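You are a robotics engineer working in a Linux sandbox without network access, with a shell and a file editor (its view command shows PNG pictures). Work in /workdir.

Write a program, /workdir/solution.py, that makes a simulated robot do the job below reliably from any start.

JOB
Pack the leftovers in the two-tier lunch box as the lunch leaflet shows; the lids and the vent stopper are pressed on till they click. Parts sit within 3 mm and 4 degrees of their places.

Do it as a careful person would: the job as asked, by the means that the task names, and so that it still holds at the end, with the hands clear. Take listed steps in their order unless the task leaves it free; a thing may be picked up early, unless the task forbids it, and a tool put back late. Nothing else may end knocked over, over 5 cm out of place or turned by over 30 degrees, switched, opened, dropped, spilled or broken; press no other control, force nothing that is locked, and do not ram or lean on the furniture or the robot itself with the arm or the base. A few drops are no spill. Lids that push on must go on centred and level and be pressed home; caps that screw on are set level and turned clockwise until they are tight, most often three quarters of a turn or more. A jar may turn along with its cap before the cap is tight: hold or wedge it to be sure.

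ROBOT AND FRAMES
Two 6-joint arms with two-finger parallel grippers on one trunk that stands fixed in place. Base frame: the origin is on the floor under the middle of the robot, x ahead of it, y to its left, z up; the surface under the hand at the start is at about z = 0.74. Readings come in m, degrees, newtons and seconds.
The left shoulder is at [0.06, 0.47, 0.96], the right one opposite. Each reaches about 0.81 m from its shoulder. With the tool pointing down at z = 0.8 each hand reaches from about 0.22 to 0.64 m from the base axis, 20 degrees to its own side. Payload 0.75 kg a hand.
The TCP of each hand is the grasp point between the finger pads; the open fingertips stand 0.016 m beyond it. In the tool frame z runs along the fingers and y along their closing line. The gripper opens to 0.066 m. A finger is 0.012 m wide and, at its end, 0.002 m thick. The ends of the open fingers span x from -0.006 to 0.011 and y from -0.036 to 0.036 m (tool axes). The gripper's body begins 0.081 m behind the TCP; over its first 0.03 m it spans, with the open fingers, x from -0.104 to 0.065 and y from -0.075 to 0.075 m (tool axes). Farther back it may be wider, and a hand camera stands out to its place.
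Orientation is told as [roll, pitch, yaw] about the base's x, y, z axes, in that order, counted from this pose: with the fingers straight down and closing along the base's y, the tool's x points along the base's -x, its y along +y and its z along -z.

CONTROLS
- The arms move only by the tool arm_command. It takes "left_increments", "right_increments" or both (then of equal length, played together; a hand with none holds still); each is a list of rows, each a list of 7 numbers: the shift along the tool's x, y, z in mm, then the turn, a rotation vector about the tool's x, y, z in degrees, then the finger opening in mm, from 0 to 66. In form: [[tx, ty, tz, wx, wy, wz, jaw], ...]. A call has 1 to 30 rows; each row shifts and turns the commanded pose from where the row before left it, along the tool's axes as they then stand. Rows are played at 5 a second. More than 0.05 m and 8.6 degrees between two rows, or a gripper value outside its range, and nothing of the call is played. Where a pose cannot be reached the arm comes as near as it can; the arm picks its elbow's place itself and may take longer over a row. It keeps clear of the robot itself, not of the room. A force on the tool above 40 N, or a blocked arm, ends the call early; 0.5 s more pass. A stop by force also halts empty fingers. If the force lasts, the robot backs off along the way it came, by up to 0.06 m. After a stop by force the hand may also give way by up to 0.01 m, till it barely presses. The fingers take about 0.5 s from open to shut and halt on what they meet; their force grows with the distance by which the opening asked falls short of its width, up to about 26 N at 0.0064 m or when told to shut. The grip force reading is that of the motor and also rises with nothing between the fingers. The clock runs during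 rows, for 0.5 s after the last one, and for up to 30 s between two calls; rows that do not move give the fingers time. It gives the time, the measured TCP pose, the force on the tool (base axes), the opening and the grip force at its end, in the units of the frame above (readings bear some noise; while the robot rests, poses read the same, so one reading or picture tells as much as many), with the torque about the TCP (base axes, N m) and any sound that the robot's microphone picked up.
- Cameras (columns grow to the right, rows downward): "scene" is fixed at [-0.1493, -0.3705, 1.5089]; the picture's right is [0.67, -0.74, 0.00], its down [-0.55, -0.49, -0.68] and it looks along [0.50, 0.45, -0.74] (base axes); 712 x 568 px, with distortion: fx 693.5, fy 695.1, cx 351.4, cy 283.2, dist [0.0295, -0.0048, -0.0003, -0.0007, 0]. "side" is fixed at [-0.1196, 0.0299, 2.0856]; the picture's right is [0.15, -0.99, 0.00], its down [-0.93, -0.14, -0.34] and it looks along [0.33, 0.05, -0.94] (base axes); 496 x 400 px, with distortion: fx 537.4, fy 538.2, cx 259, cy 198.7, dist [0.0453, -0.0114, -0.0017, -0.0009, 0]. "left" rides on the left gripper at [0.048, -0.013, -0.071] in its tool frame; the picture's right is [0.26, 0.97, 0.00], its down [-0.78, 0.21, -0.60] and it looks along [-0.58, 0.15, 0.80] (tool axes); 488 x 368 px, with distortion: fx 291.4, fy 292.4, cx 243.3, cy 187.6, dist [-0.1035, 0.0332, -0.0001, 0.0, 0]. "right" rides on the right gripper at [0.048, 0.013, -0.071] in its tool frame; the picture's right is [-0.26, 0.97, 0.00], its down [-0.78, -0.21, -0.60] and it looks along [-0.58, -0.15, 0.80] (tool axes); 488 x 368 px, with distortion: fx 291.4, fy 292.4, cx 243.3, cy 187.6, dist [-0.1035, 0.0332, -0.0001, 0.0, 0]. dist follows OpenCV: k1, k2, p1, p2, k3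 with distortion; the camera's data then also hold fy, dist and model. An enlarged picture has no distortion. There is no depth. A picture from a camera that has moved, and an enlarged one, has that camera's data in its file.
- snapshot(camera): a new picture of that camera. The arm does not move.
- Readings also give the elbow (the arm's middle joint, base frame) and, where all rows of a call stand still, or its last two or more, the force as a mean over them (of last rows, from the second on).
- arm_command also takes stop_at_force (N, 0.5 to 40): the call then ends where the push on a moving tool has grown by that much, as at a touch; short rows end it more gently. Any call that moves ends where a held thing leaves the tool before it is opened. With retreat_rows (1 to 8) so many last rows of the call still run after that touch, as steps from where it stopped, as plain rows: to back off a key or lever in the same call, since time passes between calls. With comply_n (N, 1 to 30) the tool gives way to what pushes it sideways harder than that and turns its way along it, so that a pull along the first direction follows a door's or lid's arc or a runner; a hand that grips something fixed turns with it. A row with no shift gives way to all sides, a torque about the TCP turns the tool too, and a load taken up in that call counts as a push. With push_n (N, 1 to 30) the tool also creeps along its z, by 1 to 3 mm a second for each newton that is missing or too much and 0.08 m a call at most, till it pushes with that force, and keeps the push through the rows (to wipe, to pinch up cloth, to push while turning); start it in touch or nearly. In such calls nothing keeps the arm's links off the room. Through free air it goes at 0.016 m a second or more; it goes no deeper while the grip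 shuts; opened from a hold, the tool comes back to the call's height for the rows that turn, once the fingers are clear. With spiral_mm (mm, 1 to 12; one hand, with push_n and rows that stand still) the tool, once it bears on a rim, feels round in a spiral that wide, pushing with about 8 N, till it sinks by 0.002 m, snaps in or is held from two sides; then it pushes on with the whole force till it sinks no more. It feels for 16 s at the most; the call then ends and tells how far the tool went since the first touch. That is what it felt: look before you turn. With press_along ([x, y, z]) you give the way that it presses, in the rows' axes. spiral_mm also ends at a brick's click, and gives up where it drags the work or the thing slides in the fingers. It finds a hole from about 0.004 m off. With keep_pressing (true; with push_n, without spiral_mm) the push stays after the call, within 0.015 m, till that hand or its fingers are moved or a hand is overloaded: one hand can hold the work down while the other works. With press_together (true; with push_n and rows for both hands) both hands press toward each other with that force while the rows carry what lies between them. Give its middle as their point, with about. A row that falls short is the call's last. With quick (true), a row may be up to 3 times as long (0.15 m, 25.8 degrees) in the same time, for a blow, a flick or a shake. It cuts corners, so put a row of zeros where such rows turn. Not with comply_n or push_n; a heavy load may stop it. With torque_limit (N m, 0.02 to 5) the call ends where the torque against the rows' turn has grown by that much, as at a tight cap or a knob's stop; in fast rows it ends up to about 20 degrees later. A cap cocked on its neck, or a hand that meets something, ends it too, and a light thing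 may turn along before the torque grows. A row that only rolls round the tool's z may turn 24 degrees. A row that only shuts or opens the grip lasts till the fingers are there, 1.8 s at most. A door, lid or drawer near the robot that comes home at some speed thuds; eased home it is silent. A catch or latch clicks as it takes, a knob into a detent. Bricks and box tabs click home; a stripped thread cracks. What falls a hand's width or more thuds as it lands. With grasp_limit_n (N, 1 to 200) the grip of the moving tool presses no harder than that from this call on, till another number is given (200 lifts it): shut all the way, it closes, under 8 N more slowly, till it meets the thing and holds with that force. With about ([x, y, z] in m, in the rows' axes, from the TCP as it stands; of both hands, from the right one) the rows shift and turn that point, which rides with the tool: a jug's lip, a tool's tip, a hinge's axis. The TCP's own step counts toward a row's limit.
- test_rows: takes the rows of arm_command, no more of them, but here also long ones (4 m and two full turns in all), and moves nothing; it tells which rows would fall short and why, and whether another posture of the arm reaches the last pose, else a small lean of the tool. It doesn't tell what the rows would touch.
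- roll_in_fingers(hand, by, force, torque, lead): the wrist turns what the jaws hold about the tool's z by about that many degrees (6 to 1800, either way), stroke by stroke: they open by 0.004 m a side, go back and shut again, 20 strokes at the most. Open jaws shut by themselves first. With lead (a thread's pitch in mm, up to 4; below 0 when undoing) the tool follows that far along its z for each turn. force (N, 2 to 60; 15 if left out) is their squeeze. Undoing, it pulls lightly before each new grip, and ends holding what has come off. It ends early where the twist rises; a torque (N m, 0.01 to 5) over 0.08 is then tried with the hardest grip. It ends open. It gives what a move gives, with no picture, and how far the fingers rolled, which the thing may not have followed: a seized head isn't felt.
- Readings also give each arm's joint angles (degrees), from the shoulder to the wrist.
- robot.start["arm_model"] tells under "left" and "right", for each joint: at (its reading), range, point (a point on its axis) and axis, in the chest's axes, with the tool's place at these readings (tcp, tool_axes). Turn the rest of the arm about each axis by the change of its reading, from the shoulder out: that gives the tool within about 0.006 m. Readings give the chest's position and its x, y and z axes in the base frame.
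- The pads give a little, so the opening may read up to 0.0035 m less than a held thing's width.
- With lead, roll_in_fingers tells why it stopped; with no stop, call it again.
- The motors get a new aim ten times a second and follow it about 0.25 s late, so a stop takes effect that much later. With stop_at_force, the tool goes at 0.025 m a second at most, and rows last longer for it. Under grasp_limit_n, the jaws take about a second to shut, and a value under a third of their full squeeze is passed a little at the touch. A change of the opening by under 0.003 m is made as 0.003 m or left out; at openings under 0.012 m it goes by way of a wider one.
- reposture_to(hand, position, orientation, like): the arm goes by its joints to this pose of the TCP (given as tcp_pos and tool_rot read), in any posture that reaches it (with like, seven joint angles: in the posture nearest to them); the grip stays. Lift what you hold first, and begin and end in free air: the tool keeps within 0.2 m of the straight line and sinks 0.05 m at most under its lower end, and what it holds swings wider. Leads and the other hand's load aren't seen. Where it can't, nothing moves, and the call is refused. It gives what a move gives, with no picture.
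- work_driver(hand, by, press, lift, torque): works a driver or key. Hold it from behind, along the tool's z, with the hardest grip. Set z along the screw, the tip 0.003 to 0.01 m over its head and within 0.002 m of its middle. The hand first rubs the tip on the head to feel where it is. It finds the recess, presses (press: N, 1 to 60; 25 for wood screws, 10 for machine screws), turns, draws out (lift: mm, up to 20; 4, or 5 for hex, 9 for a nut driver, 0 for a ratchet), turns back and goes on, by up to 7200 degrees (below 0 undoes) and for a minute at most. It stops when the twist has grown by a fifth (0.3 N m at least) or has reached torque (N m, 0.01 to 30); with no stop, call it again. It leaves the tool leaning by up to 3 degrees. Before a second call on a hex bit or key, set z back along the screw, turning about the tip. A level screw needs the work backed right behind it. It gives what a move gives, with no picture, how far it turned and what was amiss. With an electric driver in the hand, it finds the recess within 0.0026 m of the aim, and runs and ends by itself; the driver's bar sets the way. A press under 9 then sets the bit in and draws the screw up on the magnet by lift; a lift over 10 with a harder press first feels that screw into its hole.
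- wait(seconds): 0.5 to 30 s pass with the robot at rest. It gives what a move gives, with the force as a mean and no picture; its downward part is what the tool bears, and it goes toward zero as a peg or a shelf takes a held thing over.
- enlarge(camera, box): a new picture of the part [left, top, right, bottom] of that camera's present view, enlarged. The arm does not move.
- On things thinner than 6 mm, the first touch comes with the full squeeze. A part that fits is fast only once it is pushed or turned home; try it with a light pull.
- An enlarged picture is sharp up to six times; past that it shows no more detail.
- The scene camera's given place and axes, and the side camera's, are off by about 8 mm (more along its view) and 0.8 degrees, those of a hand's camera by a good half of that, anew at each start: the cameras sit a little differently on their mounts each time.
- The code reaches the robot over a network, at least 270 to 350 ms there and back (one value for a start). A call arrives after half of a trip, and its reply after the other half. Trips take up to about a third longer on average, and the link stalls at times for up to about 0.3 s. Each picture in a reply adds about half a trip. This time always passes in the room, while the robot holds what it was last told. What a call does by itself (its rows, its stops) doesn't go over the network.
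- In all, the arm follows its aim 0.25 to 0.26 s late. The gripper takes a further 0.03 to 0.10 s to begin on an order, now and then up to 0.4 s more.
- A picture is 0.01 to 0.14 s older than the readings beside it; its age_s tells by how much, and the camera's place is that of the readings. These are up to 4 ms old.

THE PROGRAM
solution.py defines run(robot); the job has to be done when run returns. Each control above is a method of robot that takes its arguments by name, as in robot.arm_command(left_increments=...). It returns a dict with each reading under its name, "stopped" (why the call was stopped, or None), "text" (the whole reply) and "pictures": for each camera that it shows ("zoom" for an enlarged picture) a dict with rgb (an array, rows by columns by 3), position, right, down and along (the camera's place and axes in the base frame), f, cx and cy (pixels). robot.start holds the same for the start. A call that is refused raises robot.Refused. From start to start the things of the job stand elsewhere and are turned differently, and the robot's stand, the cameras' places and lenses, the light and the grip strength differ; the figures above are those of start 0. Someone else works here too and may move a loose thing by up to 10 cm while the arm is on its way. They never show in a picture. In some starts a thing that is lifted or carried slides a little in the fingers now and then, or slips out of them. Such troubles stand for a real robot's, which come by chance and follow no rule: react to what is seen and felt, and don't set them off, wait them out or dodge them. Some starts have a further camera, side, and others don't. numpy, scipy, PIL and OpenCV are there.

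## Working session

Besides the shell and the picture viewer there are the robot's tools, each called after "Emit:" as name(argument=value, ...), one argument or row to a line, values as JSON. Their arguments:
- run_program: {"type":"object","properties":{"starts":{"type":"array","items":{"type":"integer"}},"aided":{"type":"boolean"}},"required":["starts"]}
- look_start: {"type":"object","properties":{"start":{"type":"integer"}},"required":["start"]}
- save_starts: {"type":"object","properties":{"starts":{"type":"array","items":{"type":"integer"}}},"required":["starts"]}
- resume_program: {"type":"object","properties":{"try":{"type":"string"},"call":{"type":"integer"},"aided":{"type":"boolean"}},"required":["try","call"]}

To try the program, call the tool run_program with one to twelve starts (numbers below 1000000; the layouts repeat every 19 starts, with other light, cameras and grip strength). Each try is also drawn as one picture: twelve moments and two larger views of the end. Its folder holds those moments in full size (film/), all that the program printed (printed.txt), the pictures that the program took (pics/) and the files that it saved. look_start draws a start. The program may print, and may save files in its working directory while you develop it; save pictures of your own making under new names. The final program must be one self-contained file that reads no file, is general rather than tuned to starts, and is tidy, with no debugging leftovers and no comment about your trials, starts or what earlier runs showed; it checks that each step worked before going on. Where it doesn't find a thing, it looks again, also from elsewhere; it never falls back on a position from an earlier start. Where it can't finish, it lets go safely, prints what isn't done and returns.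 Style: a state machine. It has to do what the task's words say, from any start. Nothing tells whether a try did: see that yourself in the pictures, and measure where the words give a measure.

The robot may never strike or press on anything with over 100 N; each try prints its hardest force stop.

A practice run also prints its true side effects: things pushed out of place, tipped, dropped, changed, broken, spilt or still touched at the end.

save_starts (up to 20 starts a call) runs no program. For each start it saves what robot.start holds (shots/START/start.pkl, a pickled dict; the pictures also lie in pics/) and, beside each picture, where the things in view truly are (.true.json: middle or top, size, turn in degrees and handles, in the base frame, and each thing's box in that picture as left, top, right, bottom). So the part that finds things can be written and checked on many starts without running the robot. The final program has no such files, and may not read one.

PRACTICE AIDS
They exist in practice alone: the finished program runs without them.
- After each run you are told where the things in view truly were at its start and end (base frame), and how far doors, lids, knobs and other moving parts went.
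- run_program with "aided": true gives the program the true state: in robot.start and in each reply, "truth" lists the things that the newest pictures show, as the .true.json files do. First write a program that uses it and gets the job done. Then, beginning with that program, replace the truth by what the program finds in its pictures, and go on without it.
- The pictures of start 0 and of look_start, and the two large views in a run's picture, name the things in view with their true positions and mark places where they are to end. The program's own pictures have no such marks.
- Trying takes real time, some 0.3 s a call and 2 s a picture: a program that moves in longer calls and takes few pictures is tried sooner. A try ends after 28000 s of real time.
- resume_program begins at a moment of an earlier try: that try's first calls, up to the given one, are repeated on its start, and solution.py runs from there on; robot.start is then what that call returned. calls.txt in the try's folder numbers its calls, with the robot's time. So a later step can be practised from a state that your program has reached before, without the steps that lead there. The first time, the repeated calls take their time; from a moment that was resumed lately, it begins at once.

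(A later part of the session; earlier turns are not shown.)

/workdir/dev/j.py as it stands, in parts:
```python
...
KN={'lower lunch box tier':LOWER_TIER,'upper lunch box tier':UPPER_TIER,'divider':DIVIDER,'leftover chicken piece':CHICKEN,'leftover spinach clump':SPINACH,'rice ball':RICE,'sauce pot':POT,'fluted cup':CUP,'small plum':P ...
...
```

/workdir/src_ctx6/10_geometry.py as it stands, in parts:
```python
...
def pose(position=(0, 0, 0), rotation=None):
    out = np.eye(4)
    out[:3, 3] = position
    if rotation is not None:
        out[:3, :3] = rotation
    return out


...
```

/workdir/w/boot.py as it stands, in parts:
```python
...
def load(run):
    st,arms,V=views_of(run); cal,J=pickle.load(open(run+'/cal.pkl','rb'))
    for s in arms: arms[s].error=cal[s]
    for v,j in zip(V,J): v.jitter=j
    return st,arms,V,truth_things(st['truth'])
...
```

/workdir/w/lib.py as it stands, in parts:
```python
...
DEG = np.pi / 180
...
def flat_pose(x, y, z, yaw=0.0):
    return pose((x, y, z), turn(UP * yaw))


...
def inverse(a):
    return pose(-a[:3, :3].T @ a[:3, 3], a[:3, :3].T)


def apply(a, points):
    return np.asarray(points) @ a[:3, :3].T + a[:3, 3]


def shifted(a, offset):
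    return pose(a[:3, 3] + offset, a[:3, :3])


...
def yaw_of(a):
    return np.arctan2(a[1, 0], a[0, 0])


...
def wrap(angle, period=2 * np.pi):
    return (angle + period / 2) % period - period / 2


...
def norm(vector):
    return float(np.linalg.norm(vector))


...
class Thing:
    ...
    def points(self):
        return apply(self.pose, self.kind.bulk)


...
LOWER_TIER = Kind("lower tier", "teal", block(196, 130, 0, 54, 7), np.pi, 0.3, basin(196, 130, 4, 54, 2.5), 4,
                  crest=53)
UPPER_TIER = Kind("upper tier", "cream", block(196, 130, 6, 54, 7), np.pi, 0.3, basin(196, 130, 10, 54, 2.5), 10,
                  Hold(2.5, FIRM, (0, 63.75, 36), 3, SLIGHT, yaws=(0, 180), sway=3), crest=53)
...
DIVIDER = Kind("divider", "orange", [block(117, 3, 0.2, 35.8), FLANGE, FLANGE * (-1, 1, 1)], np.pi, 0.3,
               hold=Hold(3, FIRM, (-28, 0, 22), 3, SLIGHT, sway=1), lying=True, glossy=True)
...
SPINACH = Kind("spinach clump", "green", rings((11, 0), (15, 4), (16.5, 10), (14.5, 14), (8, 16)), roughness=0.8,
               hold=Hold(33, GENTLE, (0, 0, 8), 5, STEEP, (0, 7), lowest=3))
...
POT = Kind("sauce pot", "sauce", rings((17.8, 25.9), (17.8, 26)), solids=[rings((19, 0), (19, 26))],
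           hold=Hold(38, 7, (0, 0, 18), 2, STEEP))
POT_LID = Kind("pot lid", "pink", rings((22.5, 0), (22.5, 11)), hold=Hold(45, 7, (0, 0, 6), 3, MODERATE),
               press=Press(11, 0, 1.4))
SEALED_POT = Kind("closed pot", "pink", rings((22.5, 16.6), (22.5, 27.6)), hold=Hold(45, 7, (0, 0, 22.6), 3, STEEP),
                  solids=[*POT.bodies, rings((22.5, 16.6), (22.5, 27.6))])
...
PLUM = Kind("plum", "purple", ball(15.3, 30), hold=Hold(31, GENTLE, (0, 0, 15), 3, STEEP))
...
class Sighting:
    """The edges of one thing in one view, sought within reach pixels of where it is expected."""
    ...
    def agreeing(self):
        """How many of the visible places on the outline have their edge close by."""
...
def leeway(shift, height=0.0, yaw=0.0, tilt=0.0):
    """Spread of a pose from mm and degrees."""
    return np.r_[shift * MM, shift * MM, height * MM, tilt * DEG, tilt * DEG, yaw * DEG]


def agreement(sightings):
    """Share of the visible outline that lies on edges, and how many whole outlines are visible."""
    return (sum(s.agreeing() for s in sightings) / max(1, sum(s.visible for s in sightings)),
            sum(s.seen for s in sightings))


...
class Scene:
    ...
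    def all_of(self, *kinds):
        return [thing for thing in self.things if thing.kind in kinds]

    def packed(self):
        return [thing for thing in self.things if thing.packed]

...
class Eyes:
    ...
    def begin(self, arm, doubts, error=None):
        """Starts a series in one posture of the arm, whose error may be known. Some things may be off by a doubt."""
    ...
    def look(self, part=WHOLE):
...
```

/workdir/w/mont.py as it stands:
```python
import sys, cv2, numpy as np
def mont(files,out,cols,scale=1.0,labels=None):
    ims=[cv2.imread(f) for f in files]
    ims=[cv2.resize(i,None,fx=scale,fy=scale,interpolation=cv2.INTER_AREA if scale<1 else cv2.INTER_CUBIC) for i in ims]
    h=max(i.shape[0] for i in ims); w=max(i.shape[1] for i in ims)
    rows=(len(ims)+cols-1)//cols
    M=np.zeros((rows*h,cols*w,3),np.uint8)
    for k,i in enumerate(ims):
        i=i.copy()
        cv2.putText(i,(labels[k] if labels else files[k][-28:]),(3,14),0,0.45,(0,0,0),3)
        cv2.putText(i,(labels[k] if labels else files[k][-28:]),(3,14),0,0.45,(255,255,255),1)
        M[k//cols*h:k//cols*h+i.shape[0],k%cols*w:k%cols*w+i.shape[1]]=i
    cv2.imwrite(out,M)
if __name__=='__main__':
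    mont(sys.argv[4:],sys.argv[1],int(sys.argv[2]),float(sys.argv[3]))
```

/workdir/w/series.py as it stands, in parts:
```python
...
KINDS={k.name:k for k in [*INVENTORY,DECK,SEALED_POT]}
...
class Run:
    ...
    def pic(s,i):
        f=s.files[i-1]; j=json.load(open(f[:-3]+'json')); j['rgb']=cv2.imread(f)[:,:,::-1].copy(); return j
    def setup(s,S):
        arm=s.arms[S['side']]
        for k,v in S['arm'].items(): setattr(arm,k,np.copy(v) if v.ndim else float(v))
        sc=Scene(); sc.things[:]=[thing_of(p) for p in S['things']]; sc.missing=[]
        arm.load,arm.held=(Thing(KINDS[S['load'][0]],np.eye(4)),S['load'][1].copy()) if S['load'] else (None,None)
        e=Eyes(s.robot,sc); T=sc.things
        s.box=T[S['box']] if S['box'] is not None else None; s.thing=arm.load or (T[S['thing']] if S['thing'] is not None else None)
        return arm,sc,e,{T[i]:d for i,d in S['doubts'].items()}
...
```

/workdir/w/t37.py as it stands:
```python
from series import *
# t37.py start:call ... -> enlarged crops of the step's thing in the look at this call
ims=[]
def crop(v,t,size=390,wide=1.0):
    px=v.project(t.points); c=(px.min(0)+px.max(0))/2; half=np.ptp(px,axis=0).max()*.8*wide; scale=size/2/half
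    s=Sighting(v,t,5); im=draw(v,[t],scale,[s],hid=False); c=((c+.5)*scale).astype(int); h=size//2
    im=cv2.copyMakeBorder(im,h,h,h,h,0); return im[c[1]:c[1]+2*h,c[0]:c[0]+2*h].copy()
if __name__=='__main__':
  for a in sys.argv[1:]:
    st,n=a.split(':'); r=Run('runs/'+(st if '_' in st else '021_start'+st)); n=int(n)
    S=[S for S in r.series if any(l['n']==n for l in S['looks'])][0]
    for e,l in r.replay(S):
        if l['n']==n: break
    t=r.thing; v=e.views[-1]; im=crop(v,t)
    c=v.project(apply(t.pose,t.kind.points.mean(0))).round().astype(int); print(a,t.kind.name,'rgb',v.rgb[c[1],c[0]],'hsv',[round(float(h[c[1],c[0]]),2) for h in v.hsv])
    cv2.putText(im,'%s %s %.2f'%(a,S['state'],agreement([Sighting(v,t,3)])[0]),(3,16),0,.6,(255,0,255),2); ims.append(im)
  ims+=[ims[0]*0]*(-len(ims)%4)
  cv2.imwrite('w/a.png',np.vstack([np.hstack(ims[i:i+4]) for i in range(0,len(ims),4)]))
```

View /workdir/w/a.png

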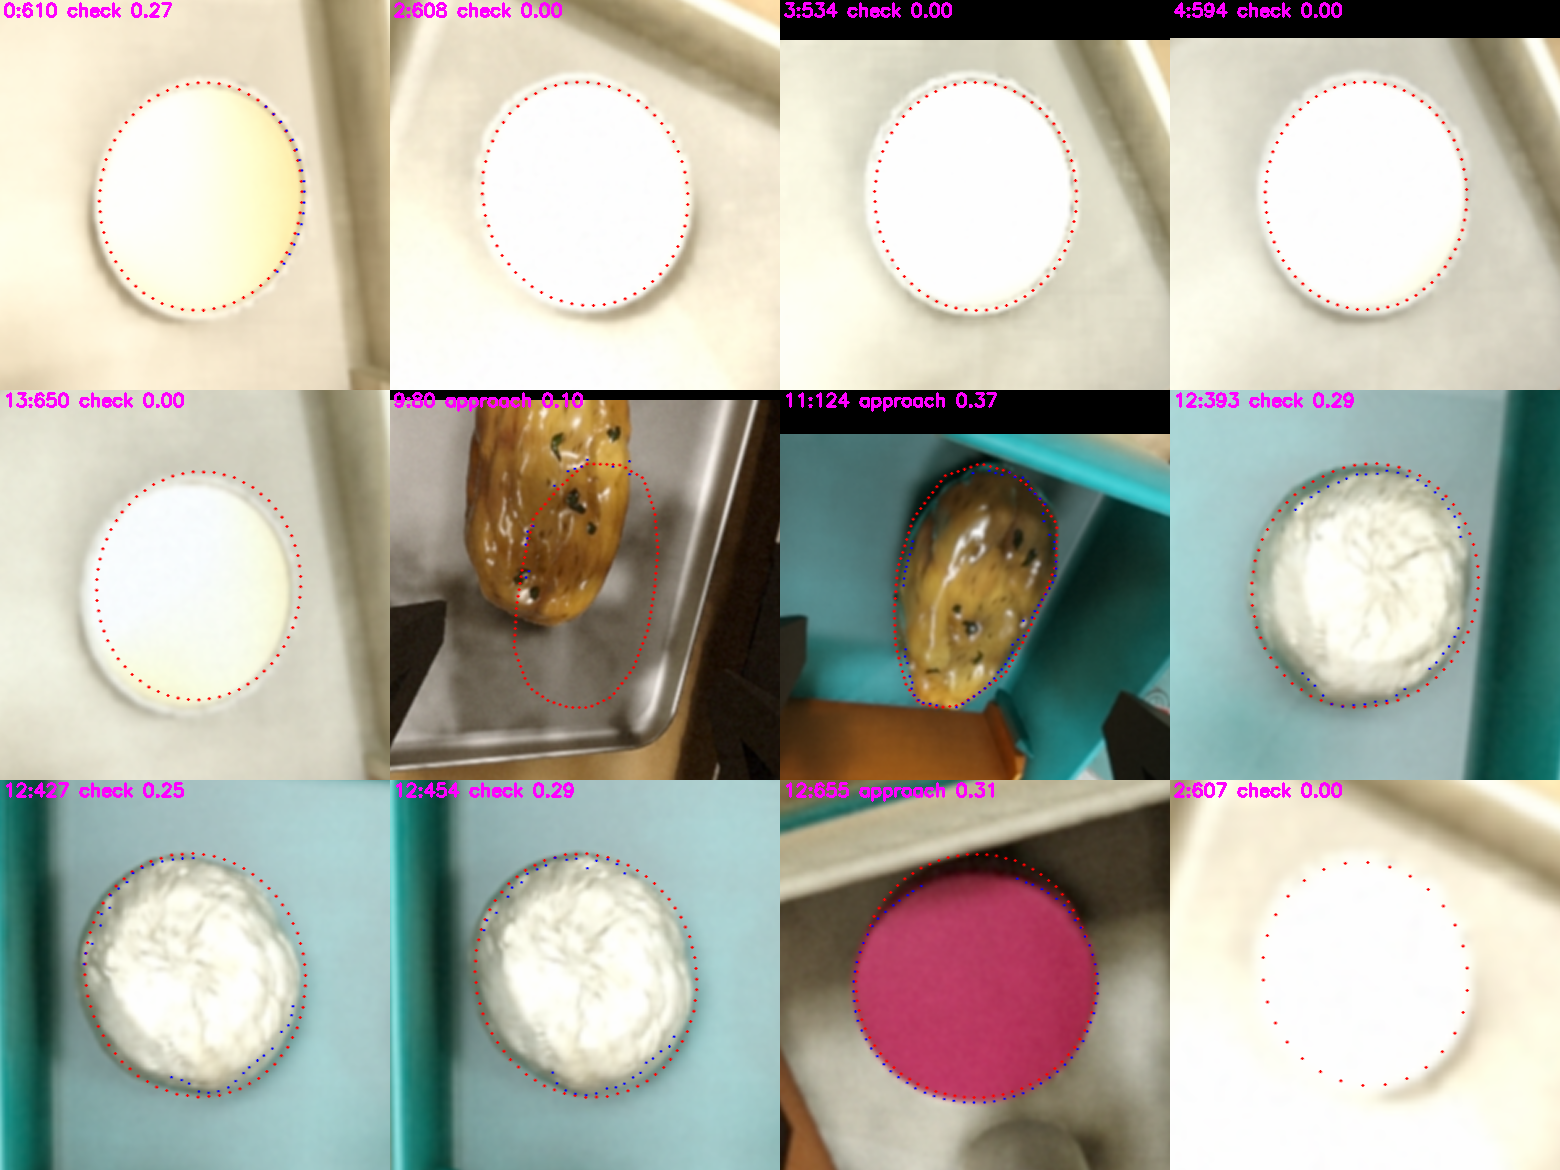

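```bash
cd /workdir && cat > w/fin.py <<'E'
"""True places of the packed things over time (aided runs): prints the last known and the worst ones."""
from series import *
def rel_truth(log):
    box={}; hist=[]
    for n,(name,k,rep,p) in enumerate(log):
        tr=rep.get('truth')
        if not tr: continue
        now={KN[u['name']]:u for u in tr if KN.get(u['name']) in (LOWER_TIER,UPPER_TIER)}; box.update(now); row=[]
        for u in tr:
            kind=KN.get(u['name'])
            if kind in (None,LOWER_TIER): continue
            z=u['centre'][2]-kind.size[2]/2; tier=UPPER_TIER if z>.792 and kind is not UPPER_TIER else LOWER_TIER
            b=box.get(tier)
            if not b: continue
            B=flat_pose(*b['centre'][:2],b['centre'][2]-.027,b['yaw']*DEG); p=apply(inverse(B),[*u['centre'][:2],z])*1e3
            if abs(p[0])<90 and abs(p[1])<60 and -3<p[2]<(52 if kind is UPPER_TIER else 32):
                key=(kind.name[:3]+('2' if kind is DIVIDER and tier is UPPER_TIER else ''),0 if kind in (DIVIDER,UPPER_TIER) else int(np.sign(p[1])))
                off=p[:2]-(np.sign(p[:2])*(51,31) if key[1] else 0)
                row.append((key,off,wrap(u['yaw']*DEG-yaw_of(B),np.pi/2)/DEG if kind.period else 0,p[2]))
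        hist.append((n+1,row))
    return hist
if __name__=='__main__':
  for run in sys.argv[1:]:
    if not os.path.exists(run+'/log.pkl'): continue
    st,log=pickle.load(open(run+'/log.pkl','rb')); last={}
    for n,row in rel_truth(log):
        for key,off,yaw,z in row: last[key]=(n,off,yaw,z)
    print(run[5:],' '.join('%s%s%.1f%s'%(k[0],'*' if norm(v[1])>2.7 or abs(v[2])>3 else ':',norm(v[1]),'/%d'%round(v[2]) if abs(v[2])>1.5 else '') for k,v in sorted(last.items(),key=lambda kv:kv[1][0])))
E
python3 w/fin.py runs/021_*; grep -h "others" runs/021_start{0,2,3,4,9}/dev.txt | grep -v "others$" | cut -c1-200 | head -30
```

```text
021_start0 flu:1.2 plu:0.8 div:0.0 chi:0.9 chi:1.5/2 spi:0.9 spi:1.6 ric:0.2 ric:1.2 upp:0.0 div2:0.0 sau:0.9 sau:0.8 flu:1.2
021_start11 plu:2.1 div:0.0 chi:1.6 chi:1.6 spi:1.3 spi:0.7 ric:0.7 ric:0.3 upp:0.0 div2:1.4 sau*5.4 sau*7.7 flu*34.4 flu:0.7 plu*36.5
021_start12 flu:1.6 plu:1.1 div:0.0 chi:1.5 chi:1.2 spi:1.5 spi:2.5 ric:0.7 ric:2.6 upp:1.0 div2:1.0 sau:0.7 sau:0.7 flu:1.6
021_start13 div:1.0 chi:1.0 chi:1.0 spi:2.0 spi:1.0 ric:1.4 ric:1.4 upp:1.0 div2:1.0 sau:1.4 sau:1.0 flu*14.8 flu:1.0 plu*19.7
021_start16 div:1.0 chi:1.7 chi:0.9 spi:0.7 spi:2.2 ric:1.8 ric:1.6 upp:1.0 div2:0.0 sau:0.5 sau:1.4 flu*21.6 flu:0.5 plu*25.2
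021_start2 flu:2.2 div:0.0 chi:0.5/2 chi:0.5 spi:1.2 spi:2.6 ric:1.0 ric:1.1 upp:1.4 div2:0.0 sau:1.2 sau:1.0 flu:1.2 plu*5.9
021_start3 flu:0.0 plu:2.0 div:0.0 chi:1.4 chi:1.4 spi:1.0 spi:2.0 ric:1.4 ric:1.4 upp:1.0 div2:0.0 sau:1.4 sau:1.0 flu:1.0
021_start4 flu:1.4 flu:2.2 div:1.0 chi:1.0 chi:0.0 spi:1.0 spi:1.0 ric:0.0 ric:2.0 upp:1.0 div2:1.0 sau:1.0 sau:0.0 plu:2.2 plu*3.2
021_start9 flu:0.2 plu:0.2 div:1.4 chi:2.1 chi:1.0 spi:0.8 spi:1.2 ric:0.2 ric:0.9 upp:1.4 div2:1.0 sau:0.3 sau:0.2 flu:1.3
  others ric [ 48.5 -32.1   4. ] [ 49.2 -33.3   4. ] ;
  others plu [46.1 28.5 11.2] [45.3 29.4 10.1] y;
  others flu [53.  30.7 10. ] [ 52.1 -30.6   9.5] ; plu [46.1 28.9  9.8] [45.3 29.4 10.1] y;
  others spi [-53.2 -30.6  26. ] [-53.5 -30.9  26. ] ;
  others spi [-51.3 -28.8  26. ] [-51.5 -29.9  26. ] ;
  others spi [-51.4 -28.8  26. ] [-51.5 -29.9  26. ] ;
  others spi [-51.3 -28.9  26. ] [-51.5 -29.9  26. ] ;
  others spi [-51.3 -28.9  26. ] [-51.5 -29.9  26. ] ;
  others spi [-51.3 -28.9  26. ] [-52. -30.  26.] ;
  others clo [-53.4 -31.7   9.9] [-54. -30.  10.] ;
  others chi [-52.1  29.    4. ] [-53.  29.   4.] ;
  others sau [-53.1 -30.   10. ] [-52.5 -29.1  10. ] ;
  others clo [-52.8  30.   10. ] [-52.5  30.9  10. ] ;
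  others flu [52.9 29.7 10. ] [ 52.  -29.    9.5] ;
  others flu [48. 32. 10.] [ 52.  -29.    9.5] ; plu [49.1 29.8 11.2] [48.  30.   9.1] ya;
  others clo [-52.9 -31.9  10.1] [-52. -32.  10.] ; flu [48.1 32.5 10. ] [ 52.  -29.    9.5] ; flu [ 52.2 -29.3  10. ] [ 52.  -29.    9.5] ;
  others flu [49.1 32.4 10. ] [162.  101.  -35.5] y; flu [ 53.1 -30.   10.1] [162.  101.  -35.5] y; plu [49.  29.8 11.2] [48.  30.   9.1] ya;
  others flu [49.5 32.8 10. ] [162.  101.  -35.5] y; flu [ 52.3 -28.8  10.1] [162.  101.  -35.5] y; plu [49.1 29.7 11.2] [48.  30.   9.1] ya;
  others flu [49.5 32.8 10. ] [164.  101.  -35.5] y; flu [ 52.3 -28.8  10.1] [164.  101.  -35.5] y; plu [49.1 29.7 11.2] [49.  29.   9.1] ya;
  others clo [-52.4 -29.5  10. ] [-51.  -28.2  10. ] ;
  others clo [-52.  -32.8  10. ] [-50.1 -31.3  10. ] ;
  others clo [-52.3 -32.8  10. ] [-51.1 -31.2  10. ] ;
  others clo [-52.3 -32.9  10. ] [-51.1 -31.2  10. ] ;
  others clo [-52.5 -32.9   9.9] [-51.1 -31.2  10. ] ;
  others clo [-52.5 -32.9   9.9] [-51.1 -31.2  10. ] ;
  others flu [ 52.8 -29.8  10. ] [52.1 30.2  9.5] ;
```

```bash
cd /workdir && cp -r src src_ctx7 && cat src/10_geometry.py | head -60 && cat > w/ev.py <<'E'
"""Relative errors of contents vs the tier in replayed series: ev.py phase(lower|upper) run... ; appends to w/ev_<run>.pkl"""
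from series import *
def true_rel(truth,box,t):
    kind=POT if t.kind is SEALED_POT else t.kind
    b=[u for u in truth if KN.get(u['name']) is box.kind]; c=[u for u in truth if KN.get(u['name']) is kind]
    if not b or not c: return None
    b=b[0]; B=flat_pose(*b['centre'][:2],0,b['yaw']*DEG)
    if B[:3,0]@box.pose[:3,0]<0: B=B@flat_pose(0,0,0,np.pi)
    mine=(inverse(box.pose)@t.pose)[:2,3]; u=min(c,key=lambda u:norm(apply(inverse(B),u['centre'])[:2]-mine)); p=apply(inverse(B),u['centre'])[:2]
    return (mine-p,wrap(yaw_of(inverse(box.pose)@t.pose)-(u['yaw']*DEG-yaw_of(B)),np.pi/2)/DEG if t.kind.period else 0) if norm(mine-p)<.008 else None
if __name__=='__main__':
  phase,states=os.environ.get('PH','upper'),os.environ.get('ST','check,preview,carry').split(',')
  for run in sys.argv[1:]:
    r=Run(run); out=[]
    ser=[S for S in r.series if S['box'] is not None and S['things'][S['box']][0]==phase+' tier' and S['state'] in states and S['looks'] and S['step']<19 and not (S['state']=='carry' and S['error'] is None)]
    for S in ser:
        free=lambda r_,d: {t:leeway(3,.3,3) for t in r.sc.packed() if t.kind not in (LOWER_TIER,UPPER_TIER,DIVIDER)}
        arm,sc,e,d=r.setup(S); r.sc=sc; box=r.box
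        e.begin(arm,free(r,d),S['error'])
        for l in S['looks']:
            arm.q,arm.gap=l['q'],l['gap']; e.picture=lambda a,part=None: r.pic(l['pic']); e.look()
        truth=[u for l in S['looks'] for u in l['truth'] or []]; errs=[]
        for t in sc.packed():
            if t.kind in (LOWER_TIER,UPPER_TIER,DIVIDER,POT_LID) or t.pose[2,3]<box.pose[2,3]: continue
            q,seen=agreement([Sighting(v,t,3) for v in e.views]); x=true_rel(truth,box,t)
            if x is not None and seen>.6: errs.append((t.kind.name,x[0]*1e3,x[1],q,seen))
        s=Sighting(e.views[-1],box,3)
        out.append(dict(run=run,n=S['n'],state=S['state'],errs=errs,agree=s.agreeing(),visible=s.visible,seen=s.seen))
    pickle.dump(out,open('w/o1/ev_%s.pkl'%os.path.basename(run),'wb'))
E
cat > w/evs.py <<'E'
import pickle,glob,numpy as np,sys
np.set_printoptions(precision=1,suppress=True,linewidth=200)
R=[x for f in sorted(glob.glob('w/o1/ev_*.pkl')) for x in pickle.load(open(f,'rb'))]
for st in ('check','preview','carry'):
    X=[x for x in R if x['state']==st]
    if not X: continue
    q=np.array([x['agree']/x['visible'] for x in X if x['visible']>20]); print(st,len(X),'box agreement pct 5,20,50',np.percentile(q,[5,20,50]).round(2).tolist(),'below .4:',(q<.4).sum())
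    for k in sorted({e[0] for x in X for e in x['errs']}):
        E=[e for x in X for e in x['errs'] if e[0]==k]; Q=np.array([e[3] for e in E]); G=[e for e in E if e[3]>.3]; d=np.array([e[1] for e in G]); n=np.linalg.norm(d,axis=1)
        print('   %-14s n %3d q5 %.2f q50 %.2f mean'%(k,len(E),*np.percentile(Q,[5,50])),d.mean(0),'rms %.2f p90 %.1f max %.1f'%(np.sqrt((n**2).mean()),np.percentile(n,90),n.max()),'yaw %.1f+-%.1f'%(np.mean([e[2] for e in G]),np.std([e[2] for e in G])))
if len(sys.argv)>1:
    for x in R:
        bad=[e for e in x['errs'] if np.linalg.norm(e[1])>float(sys.argv[1]) and e[3]>.3]
        if bad or x['visible']>20 and x['agree']<.35*x['visible']: print(x['run'][14:]+':%d'%x['n'],x['state'],'%d/%d'%(x['agree'],x['visible']),*['%s%s'%(e[0][:3],e[1]) for e in bad])
E
cat w/par.sh; rm -rf w/o1; mkdir -p w/o1; ./build.sh; time w/par.sh w/ev.py runs/021_start{2,3,11,12,13,16}; python3 w/evs.py
```

```text
"""Packs the two-tier lunch box in the order of the lunch leaflet."""
from contextlib import contextmanager, suppress
from functools import cached_property
from itertools import product

import cv2
import numpy as np
from scipy import ndimage
from scipy.spatial.transform import Rotation

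MM = 0.001
DEG = np.pi / 180
TABLE_Z = 0.74
UP = np.array([0.0, 0.0, 1.0])
TOOL_DOWN = np.diag([-1.0, 1.0, -1.0])


# ---------------------------------------------------------------- geometry

def turn(rotvec):
    return cv2.Rodrigues(np.asarray(rotvec, float))[0]


def rotvec_of(rotation):
    return Rotation.from_matrix(rotation).as_rotvec()


def pose(position=(0, 0, 0), rotation=None):
    out = np.eye(4)
    out[:3, 3] = position
    if rotation is not None:
        out[:3, :3] = rotation
    return out


def flat_pose(x, y, z, yaw=0.0):
    return pose((x, y, z), turn(UP * yaw))


def small_pose(twist):
    return pose(twist[:3], turn(twist[3:6]))


def inverse(a):
    return pose(-a[:3, :3].T @ a[:3, 3], a[:3, :3].T)


def apply(a, points):
    return np.asarray(points) @ a[:3, :3].T + a[:3, 3]


def shifted(a, offset):
    return pose(a[:3, 3] + offset, a[:3, :3])


def raised(a, height):
    return shifted(a, UP * height)


def blend(a, b, share):
#!/bin/bash
# par.sh script args... : runs script on the args split over two processes
export OMP_NUM_THREADS=1 OPENBLAS_NUM_THREADS=1; s=$1; shift; A=("$@"); n=$(( (${#A[@]}+1)/2 ))
python3 $s ${A[@]:0:$n} > w/o1 2>&1 & python3 $s ${A[@]:$n} > w/o2 2>&1; wait; cat w/o1 w/o2
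check 33 box agreement pct 5,20,50 [0.64, 0.97, 0.98] below .4: 0
   closed pot     n  39 q5 0.75 q50 1.00 mean [-0.5 -0.7] rms 1.33 p90 2.2 max 2.4 yaw 0.0+-0.0
   fluted cup     n  18 q5 0.95 q50 1.00 mean [-0.5 -0.6] rms 1.10 p90 1.5 max 1.9 yaw 0.0+-0.0
   sauce pot      n  17 q5 0.00 q50 1.00 mean [-0.2 -0.4] rms 0.68 p90 0.7 max 1.6 yaw 0.0+-0.0
preview 28 box agreement pct 5,20,50 [0.58, 0.66, 0.81] below .4: 0
   closed pot     n  17 q5 0.41 q50 0.66 mean [-1.2  0.2] rms 2.12 p90 3.1 max 3.4 yaw 0.0+-0.0
   fluted cup     n   7 q5 0.97 q50 0.99 mean [-0.3 -0.8] rms 1.07 p90 1.5 max 2.0 yaw 0.0+-0.0
   sauce pot      n  11 q5 0.00 q50 0.93 mean [-0.  -0.1] rms 0.56 p90 0.8 max 0.9 yaw 0.0+-0.0
carry 27 box agreement pct 5,20,50 [0.7, 0.77, 0.9] below .4: 0
   closed pot     n  10 q5 0.37 q50 0.62 mean [-1.4 -0.3] rms 2.05 p90 2.8 max 2.9 yaw 0.0+-0.0
   fluted cup     n   8 q5 0.75 q50 0.99 mean [-0.4 -0.6] rms 0.86 p90 1.1 max 1.3 yaw 0.0+-0.0
   sauce pot      n   9 q5 0.00 q50 0.77 mean [-0.1 -0.2] rms 0.86 p90 1.3 max 1.5 yaw 0.0+-0.0w/par.sh: line 4: w/o1: Is a directory
cat: w/o1: Is a directory

real	0m16.857s
user	0m16.338s
sys	0m0.280s
```

```bash
cd /workdir && rm -rf w/o1 && mkdir -p w/evd && sed -i 's#w/o1/#w/evd/#' w/ev.py w/evs.py && cat > w/ev.sh <<'E'
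#!/bin/bash
# ev.sh [threshold]: rebuilds the library and evaluates; RUNS, PH, ST from the environment
cd /workdir; cat src/*.py > w/lib.py; rm -f w/evd/*; w/par.sh w/ev.py ${RUNS:-runs/021_start{0,2,3,4,9,11,12,13,16\}} ; python3 w/evs.py $1
E
cat > w/ev.sh <<'E'
#!/bin/bash
# ev.sh [threshold]: rebuilds the library and evaluates; RUNS, PH, ST from the environment
cd /workdir; cat src/*.py > w/lib.py; rm -f w/evd/*; D=$(echo runs/021_start{0,2,3,4,9,11,12,13,16}); w/par.sh w/ev.py ${RUNS:-$D} ; python3 w/evs.py $1
E
chmod +x w/ev.sh; time w/ev.sh; PH=lower w/ev.sh
```

```text
check 97 box agreement pct 5,20,50 [0.64, 0.81, 0.96] below .4: 1
   closed pot     n 116 q5 0.74 q50 1.00 mean [-0.2 -0.2] rms 1.33 p90 2.2 max 2.7 yaw 0.0+-0.0
   fluted cup     n  49 q5 0.64 q50 1.00 mean [-0.4 -0.4] rms 0.89 p90 1.4 max 1.9 yaw 0.0+-0.0
   plum           n   7 q5 0.73 q50 0.85 mean [ 0.9 -0.4] rms 1.09 p90 1.3 max 1.3 yaw 0.0+-0.0
   sauce pot      n  49 q5 0.00 q50 0.87 mean [-0.1 -0.2] rms 0.69 p90 1.0 max 1.6 yaw 0.0+-0.0
preview 89 box agreement pct 5,20,50 [0.5, 0.66, 0.83] below .4: 1
   closed pot     n  60 q5 0.42 q50 0.67 mean [-1.4  0.7] rms 2.54 p90 3.3 max 7.0 yaw 0.0+-0.0
   fluted cup     n  25 q5 0.83 q50 0.99 mean [ 0.  -0.5] rms 0.90 p90 1.2 max 2.0 yaw 0.0+-0.0
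   plum           n   1 q5 0.73 q50 0.73 mean [ 1.4 -0.5] rms 1.44 p90 1.4 max 1.4 yaw 0.0+-0.0
   sauce pot      n  32 q5 0.00 q50 0.99 mean [-0.1 -0.1] rms 0.71 p90 1.0 max 1.1 yaw 0.0+-0.0
carry 92 box agreement pct 5,20,50 [0.42, 0.6, 0.82] below .4: 2
   closed pot     n  44 q5 0.40 q50 0.63 mean [-1.3  0.7] rms 2.21 p90 3.1 max 4.1 yaw 0.0+-0.0
   fluted cup     n  21 q5 0.79 q50 0.98 mean [-0.  -0.4] rms 0.79 p90 1.2 max 1.4 yaw 0.0+-0.0
   sauce pot      n  23 q5 0.00 q50 0.95 mean [0. 0.] rms 0.90 p90 1.3 max 1.8 yaw 0.0+-0.0
check 93 box agreement pct 5,20,50 [0.0, 0.98, 1.0] below .4: 10
   chicken piece  n 135 q5 0.65 q50 0.78 mean [0.5 0.1] rms 0.90 p90 1.3 max 1.6 yaw 0.2+-0.8
   rice ball      n  38 q5 0.35 q50 0.92 mean [-0.4 -0.2] rms 1.14 p90 1.8 max 2.3 yaw 0.0+-0.0
   spinach clump  n  87 q5 0.84 q50 0.93 mean [ 0.  -0.1] rms 0.84 p90 1.3 max 1.7 yaw 0.0+-0.0
preview 83 box agreement pct 5,20,50 [0.69, 0.93, 0.99] below .4: 2
   chicken piece  n  96 q5 0.43 q50 0.69 mean [0.4 0.3] rms 1.13 p90 1.6 max 2.7 yaw -0.1+-1.8
   rice ball      n  29 q5 0.38 q50 0.80 mean [0.2 0.4] rms 1.68 p90 2.3 max 4.7 yaw 0.0+-0.0
   spinach clump  n  59 q5 0.78 q50 0.91 mean [-0.2 -0.1] rms 1.31 p90 1.8 max 3.2 yaw 0.0+-0.0
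carry 80 box agreement pct 5,20,50 [0.77, 0.93, 1.0] below .4: 0
   chicken piece  n  80 q5 0.46 q50 0.68 mean [0.4 0.2] rms 1.14 p90 1.7 max 3.0 yaw -0.1+-1.7
   spinach clump  n  38 q5 0.73 q50 0.91 mean [-0.1 -0.1] rms 1.20 p90 1.8 max 2.4 yaw 0.0+-0.0
real	0m31.848s
user	0m54.277s
sys	0m0.890s
```

```bash
cd /workdir && cat > w/t38.py <<'E'
from ev import *
from t37 import crop
ims=[]
for st in sys.argv[1:]:
    r=Run('runs/021_start'+st)
    ser=[S for S in r.series if S['state'] in('preview','check') and S['looks'] and 15<=S['step']<=17]
    for S in [[S for S in ser if S['state']==k][-1] for k in('preview','check')]:
        arm,sc,e,d=r.setup(S); box=r.box; e.begin(arm,{},None)
        for l in S['looks']:
            arm.q,arm.gap=l['q'],l['gap']; e.picture=lambda a,part=None: r.pic(l['pic']); e.look()
        truth=[u for l in S['looks'] for u in l['truth'] or []]
        T=sorted(sc.all_of(SEALED_POT),key=lambda t:-Sighting(e.views[-1],t,3).seen)
        for t,v in ((T[0],e.views[-1]),(T[1],e.views[0])):
            x=true_rel(truth,box,t)
            if x is not None: t.pose=shifted(t.pose,-box.pose[:3,:2]@x[0])
            im=crop(v,t); cv2.putText(im,'%s:%d %s %s'%(st,S['n'],S['state'],x and (x[0]*1e3).round(1)),(3,16),0,.6,(255,255,0),2); ims.append(im)
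cv2.imwrite('w/a.png',np.vstack([np.hstack(ims[i:i+4]) for i in range(0,len(ims),4)]))
E
python3 w/t38.py 0 9 16
```

```text
Traceback (most recent call last):
  File "/workdir/w/t38.py", line 16, in <module>
    im=crop(v,t); cv2.putText(im,'%s:%d %s %s'%(st,S['n'],S['state'],x and (x[0]*1e3).round(1)),(3,16),0,.6,(255,255,0),2); ims.append(im)
                  ~~~~~~~~~~~^^^^^^^^^^^^^^^^^^^^^^^^^^^^^^^^^^^^^^^^^^^^^^^^^^^^^^^^^^^^^^^^^^^^^^^^^^^^^^^^^^^^^^^^^^^^^
cv2.error: OpenCV(4.12.0) :-1: error: (-5:Bad argument) in function 'putText'
> Overload resolution failed:
>  - Layout of the output array img is incompatible with cv::Mat
>  - Expected Ptr<cv::UMat> for argument 'img'
```

View /workdir/w/a.png

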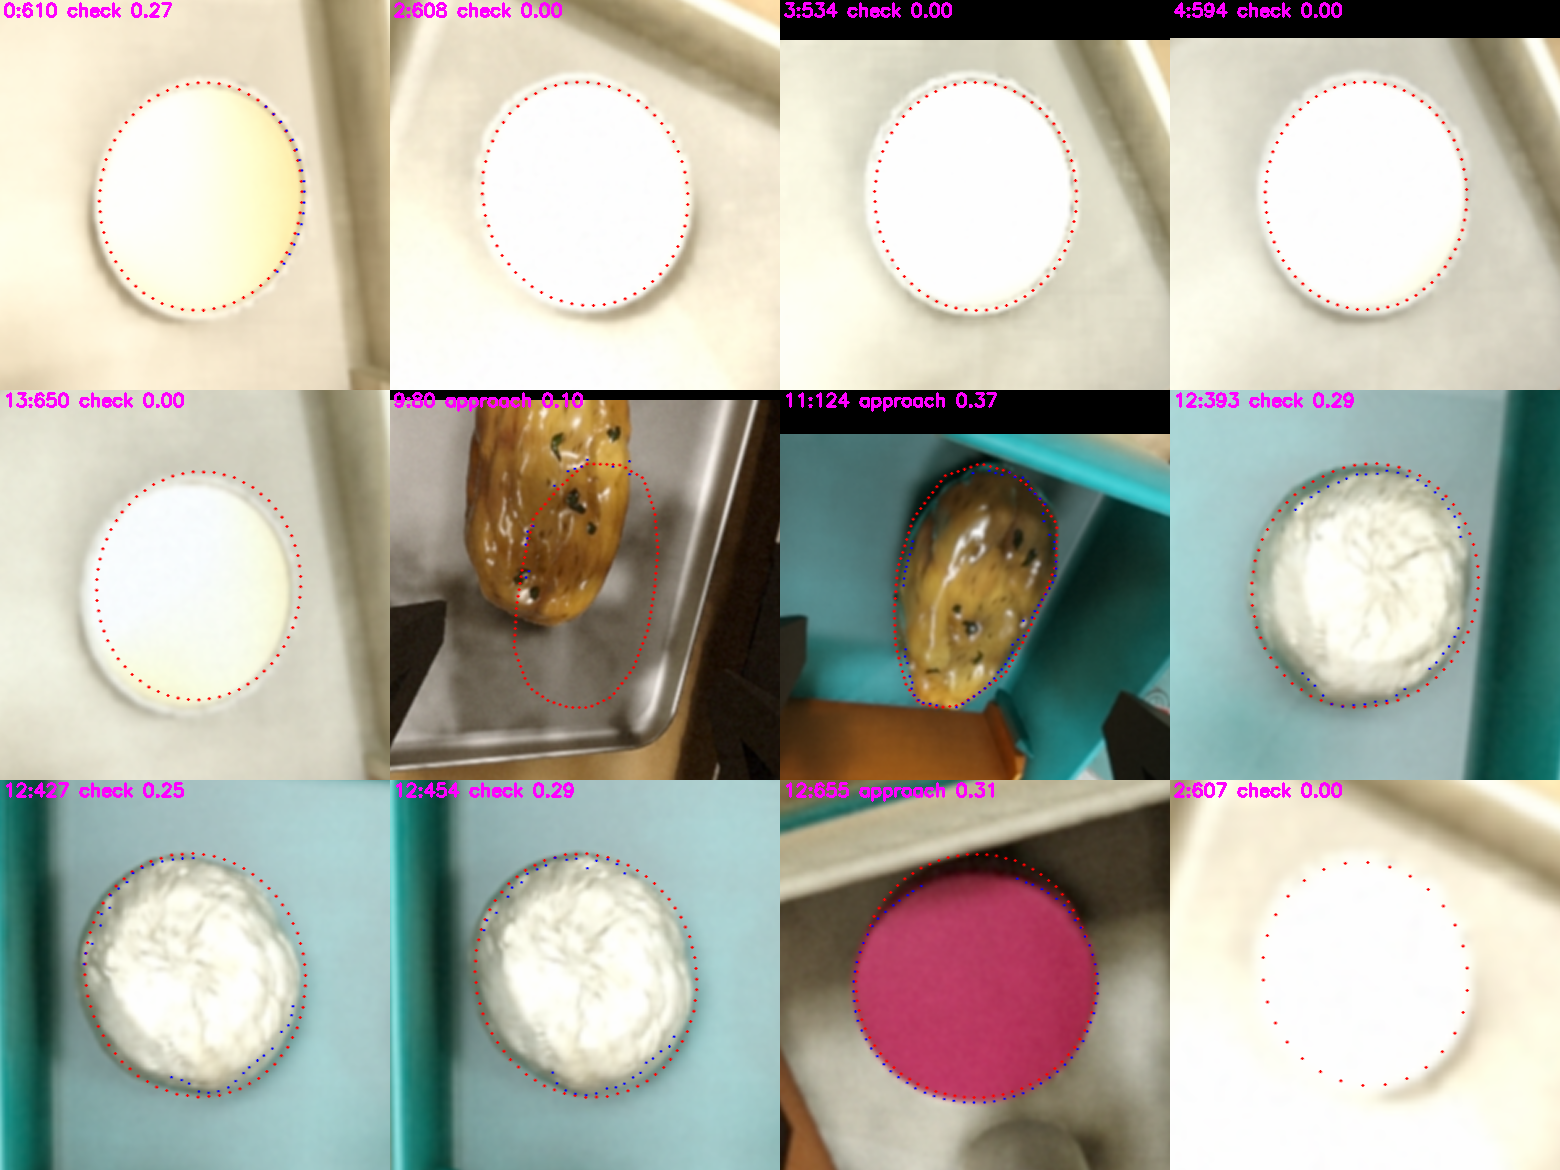

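```bash
cd /workdir && python3 - <<'E'
s=open('w/t37.py').read()
s=s.replace("im=cv2.copyMakeBorder(im,h,h,h,h,0); return im[c[1]:c[1]+2*h,c[0]:c[0]+2*h].copy()","return cv2.warpAffine(im,np.float32([[1,0,h-c[0]],[0,1,h-c[1]]]),(size,size))")
open('w/t37.py','w').write(s)
E
python3 w/t38.py 0 9 16 && python3 w/mont.py w/b.png 1 0.8 w/a.png
```

```text
(no output)
```

View /workdir/w/b.png

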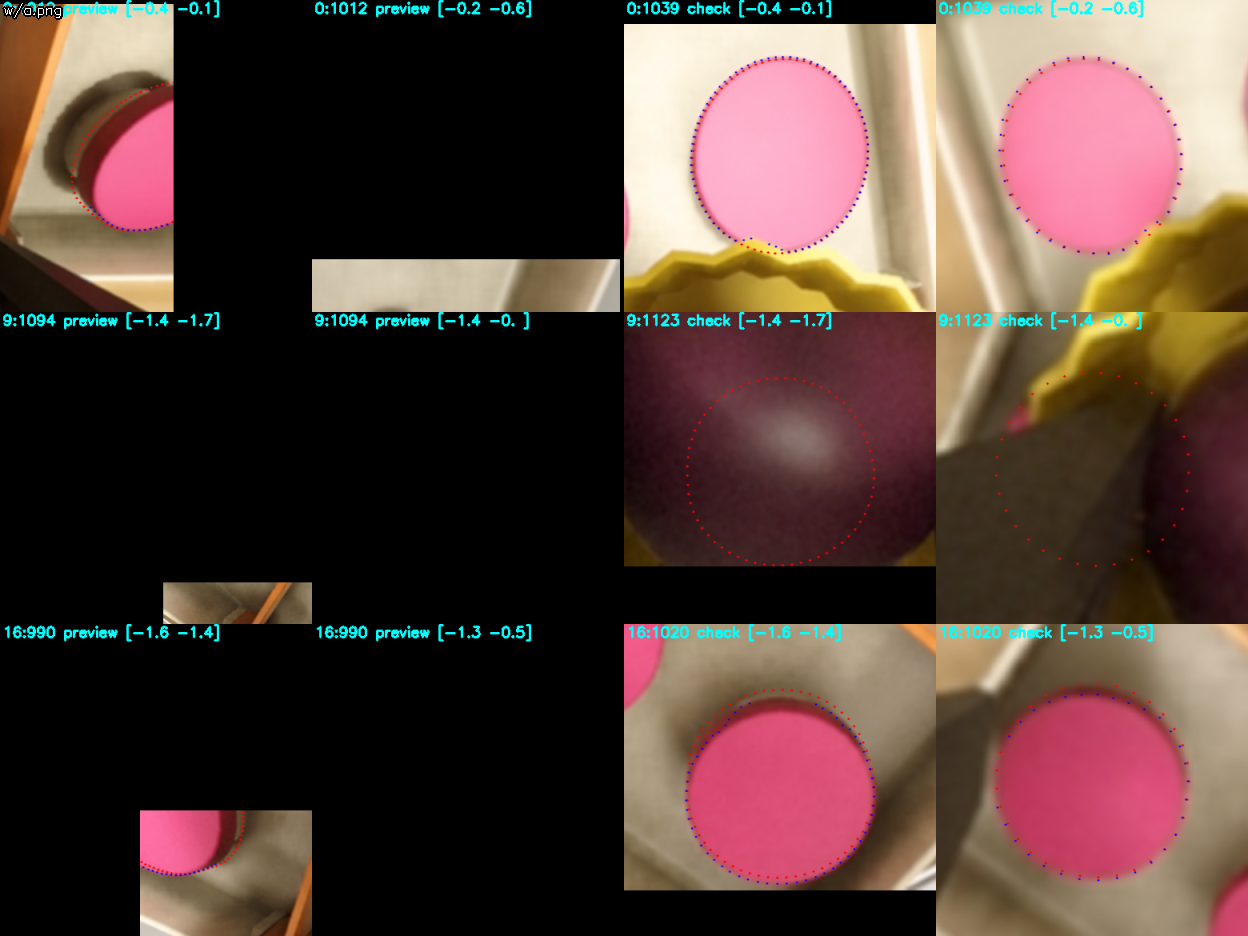

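```bash
cd /workdir && cat > w/t39.py <<'E'
from ev import *
from scipy.optimize import least_squares
# tangent planes of packed things placed by truth relative to the measured box
out=[]
for st in sys.argv[1:]:
    r=Run('runs/021_start'+st)
    ser=[S for S in r.series if S['state'] in('preview','check','approach','press') and S['looks'] and S['box'] is not None and S['step']<=17]
    for S in ser:
        arm,sc,e,d=r.setup(S); box=r.box; e.begin(arm,{t:leeway(3,3,3) for t in sc.packed() if t.kind not in (LOWER_TIER,UPPER_TIER,DIVIDER)},None)
        if r.thing is not None and not r.thing.packed and S['state']=='approach': continue
        for l in S['looks']:
            arm.q,arm.gap=l['q'],l['gap']; e.picture=lambda a,part=None: r.pic(l['pic']); e.look()
        truth=[u for l in S['looks'] for u in l['truth'] or []]
        if agreement([Sighting(v,box,3) for v in e.views])[0]<.7: continue
        for t in sc.packed():
            if t.kind in (LOWER_TIER,UPPER_TIER,DIVIDER,POT_LID) or t.pose[2,3]<box.pose[2,3]: continue
            x=true_rel(truth,box,t)
            if x is None: continue
            z={SPINACH:.026,PLUM:.0112}.get(t.kind,box.kind.floor)+box.pose[2,3]
            p=flat_pose(*(t.pose[:3,3]-box.pose[:3,:2]@x[0])[:2],z,yaw_of(t.pose)-x[1]*DEG)
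            for v in e.views:
                s=Sighting(v,t,6)
                if len(s.points)<12: continue
                n=np.c_[s.normals*v.focus,s.normals@v.middle-s.offsets]; n/=np.linalg.norm(n,axis=1)[:,None]
                C=inverse(p)@v.camera; N=n@C[:3,:3].T; D=N@C[:3,3]
                out.append(dict(kind=t.kind.name,N=N,D=D,cam=C[:3,3],st=st,n=S['n'],state=S['state'],focus=v.focus))
pickle.dump(out,open('w/evd/planes%s.pk'%sys.argv[1],'wb'))
E
w/par.sh w/t39.py 0 2 3 4 9 11 12 13 16; cat > w/t40.py <<'E'
from series import *
P=[x for f in glob.glob('w/evd/planes*.pk') for x in pickle.load(open(f,'rb'))]
for k in sorted({x['kind'] for x in P}):
    X=[x for x in P if x['kind']==k]; N=np.vstack([x['N'] for x in X]); D=np.concatenate([x['D'] for x in X])
    res=(D-(KINDS[k].points@N.T).max(0))*1e3; el=np.degrees(np.arcsin(N[:,2])); az=np.degrees(np.arctan2(N[:,1],N[:,0]))
    print(k,len(X),'support residual by elevation:',' '.join('%d:%.1f(%d)'%(a+5,np.median(res[m]),m.sum()//100) for a in range(-60,60,10) for m in [(el>a)&(el<a+10)] if m.sum()>60))
    if k.startswith('chick'): print('   by azimuth',' '.join('%d:%.1f'%(a+15,np.median(res[m])) for a in range(-180,180,30) for m in [(az>a)&(az<a+30)&(abs(el)<15)] if m.sum()>30))
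E
python3 w/t40.py
```

```text
chicken piece 536 support residual by elevation: -35:-2.3(1) -25:-2.4(7) -15:-1.5(25) -5:-0.6(63) 5:-0.3(92) 15:-0.7(58) 25:-0.6(17) 35:-0.3(7) 45:-0.2(1)
   by azimuth -165:-0.5 -135:-0.5 -105:-0.7 -75:-1.3 -45:0.1 -15:0.3 15:0.6 45:-0.0 75:-0.4 105:-0.7 135:-0.6 165:-0.6
closed pot 334 support residual by elevation: -35:-2.3(2) -25:-3.7(6) -15:-3.1(13) -5:-0.4(27) 5:0.2(58) 15:0.5(26) 25:1.0(14) 35:1.3(7) 45:1.5(3) 55:1.8(1)
fluted cup 142 support residual by elevation: -35:0.6(2) -25:0.5(2) -15:0.4(9) -5:0.0(13) 5:0.0(15) 15:0.1(14) 25:-0.1(8) 35:-0.0(4) 45:-0.1(2) 55:-0.2(0)
plum 4 support residual by elevation: 5:0.1(0)
rice ball 150 support residual by elevation: -35:-3.0(1) -25:-2.5(2) -15:-0.8(11) -5:-1.1(10) 5:-1.0(11) 15:-0.9(10) 25:-0.4(8) 35:0.7(2) 45:0.8(0)
sauce pot 158 support residual by elevation: -35:-0.2(1) -25:-0.2(2) -15:-0.3(7) -5:-0.2(10) 5:-0.1(13) 15:0.0(11) 25:-0.1(7) 35:-0.2(3) 45:-0.4(1)
spinach clump 321 support residual by elevation: -35:-0.6(2) -25:0.5(4) -15:0.9(14) -5:0.8(23) 5:0.5(39) 15:0.8(20) 25:0.5(9) 35:0.1(3) 45:0.1(1)
```

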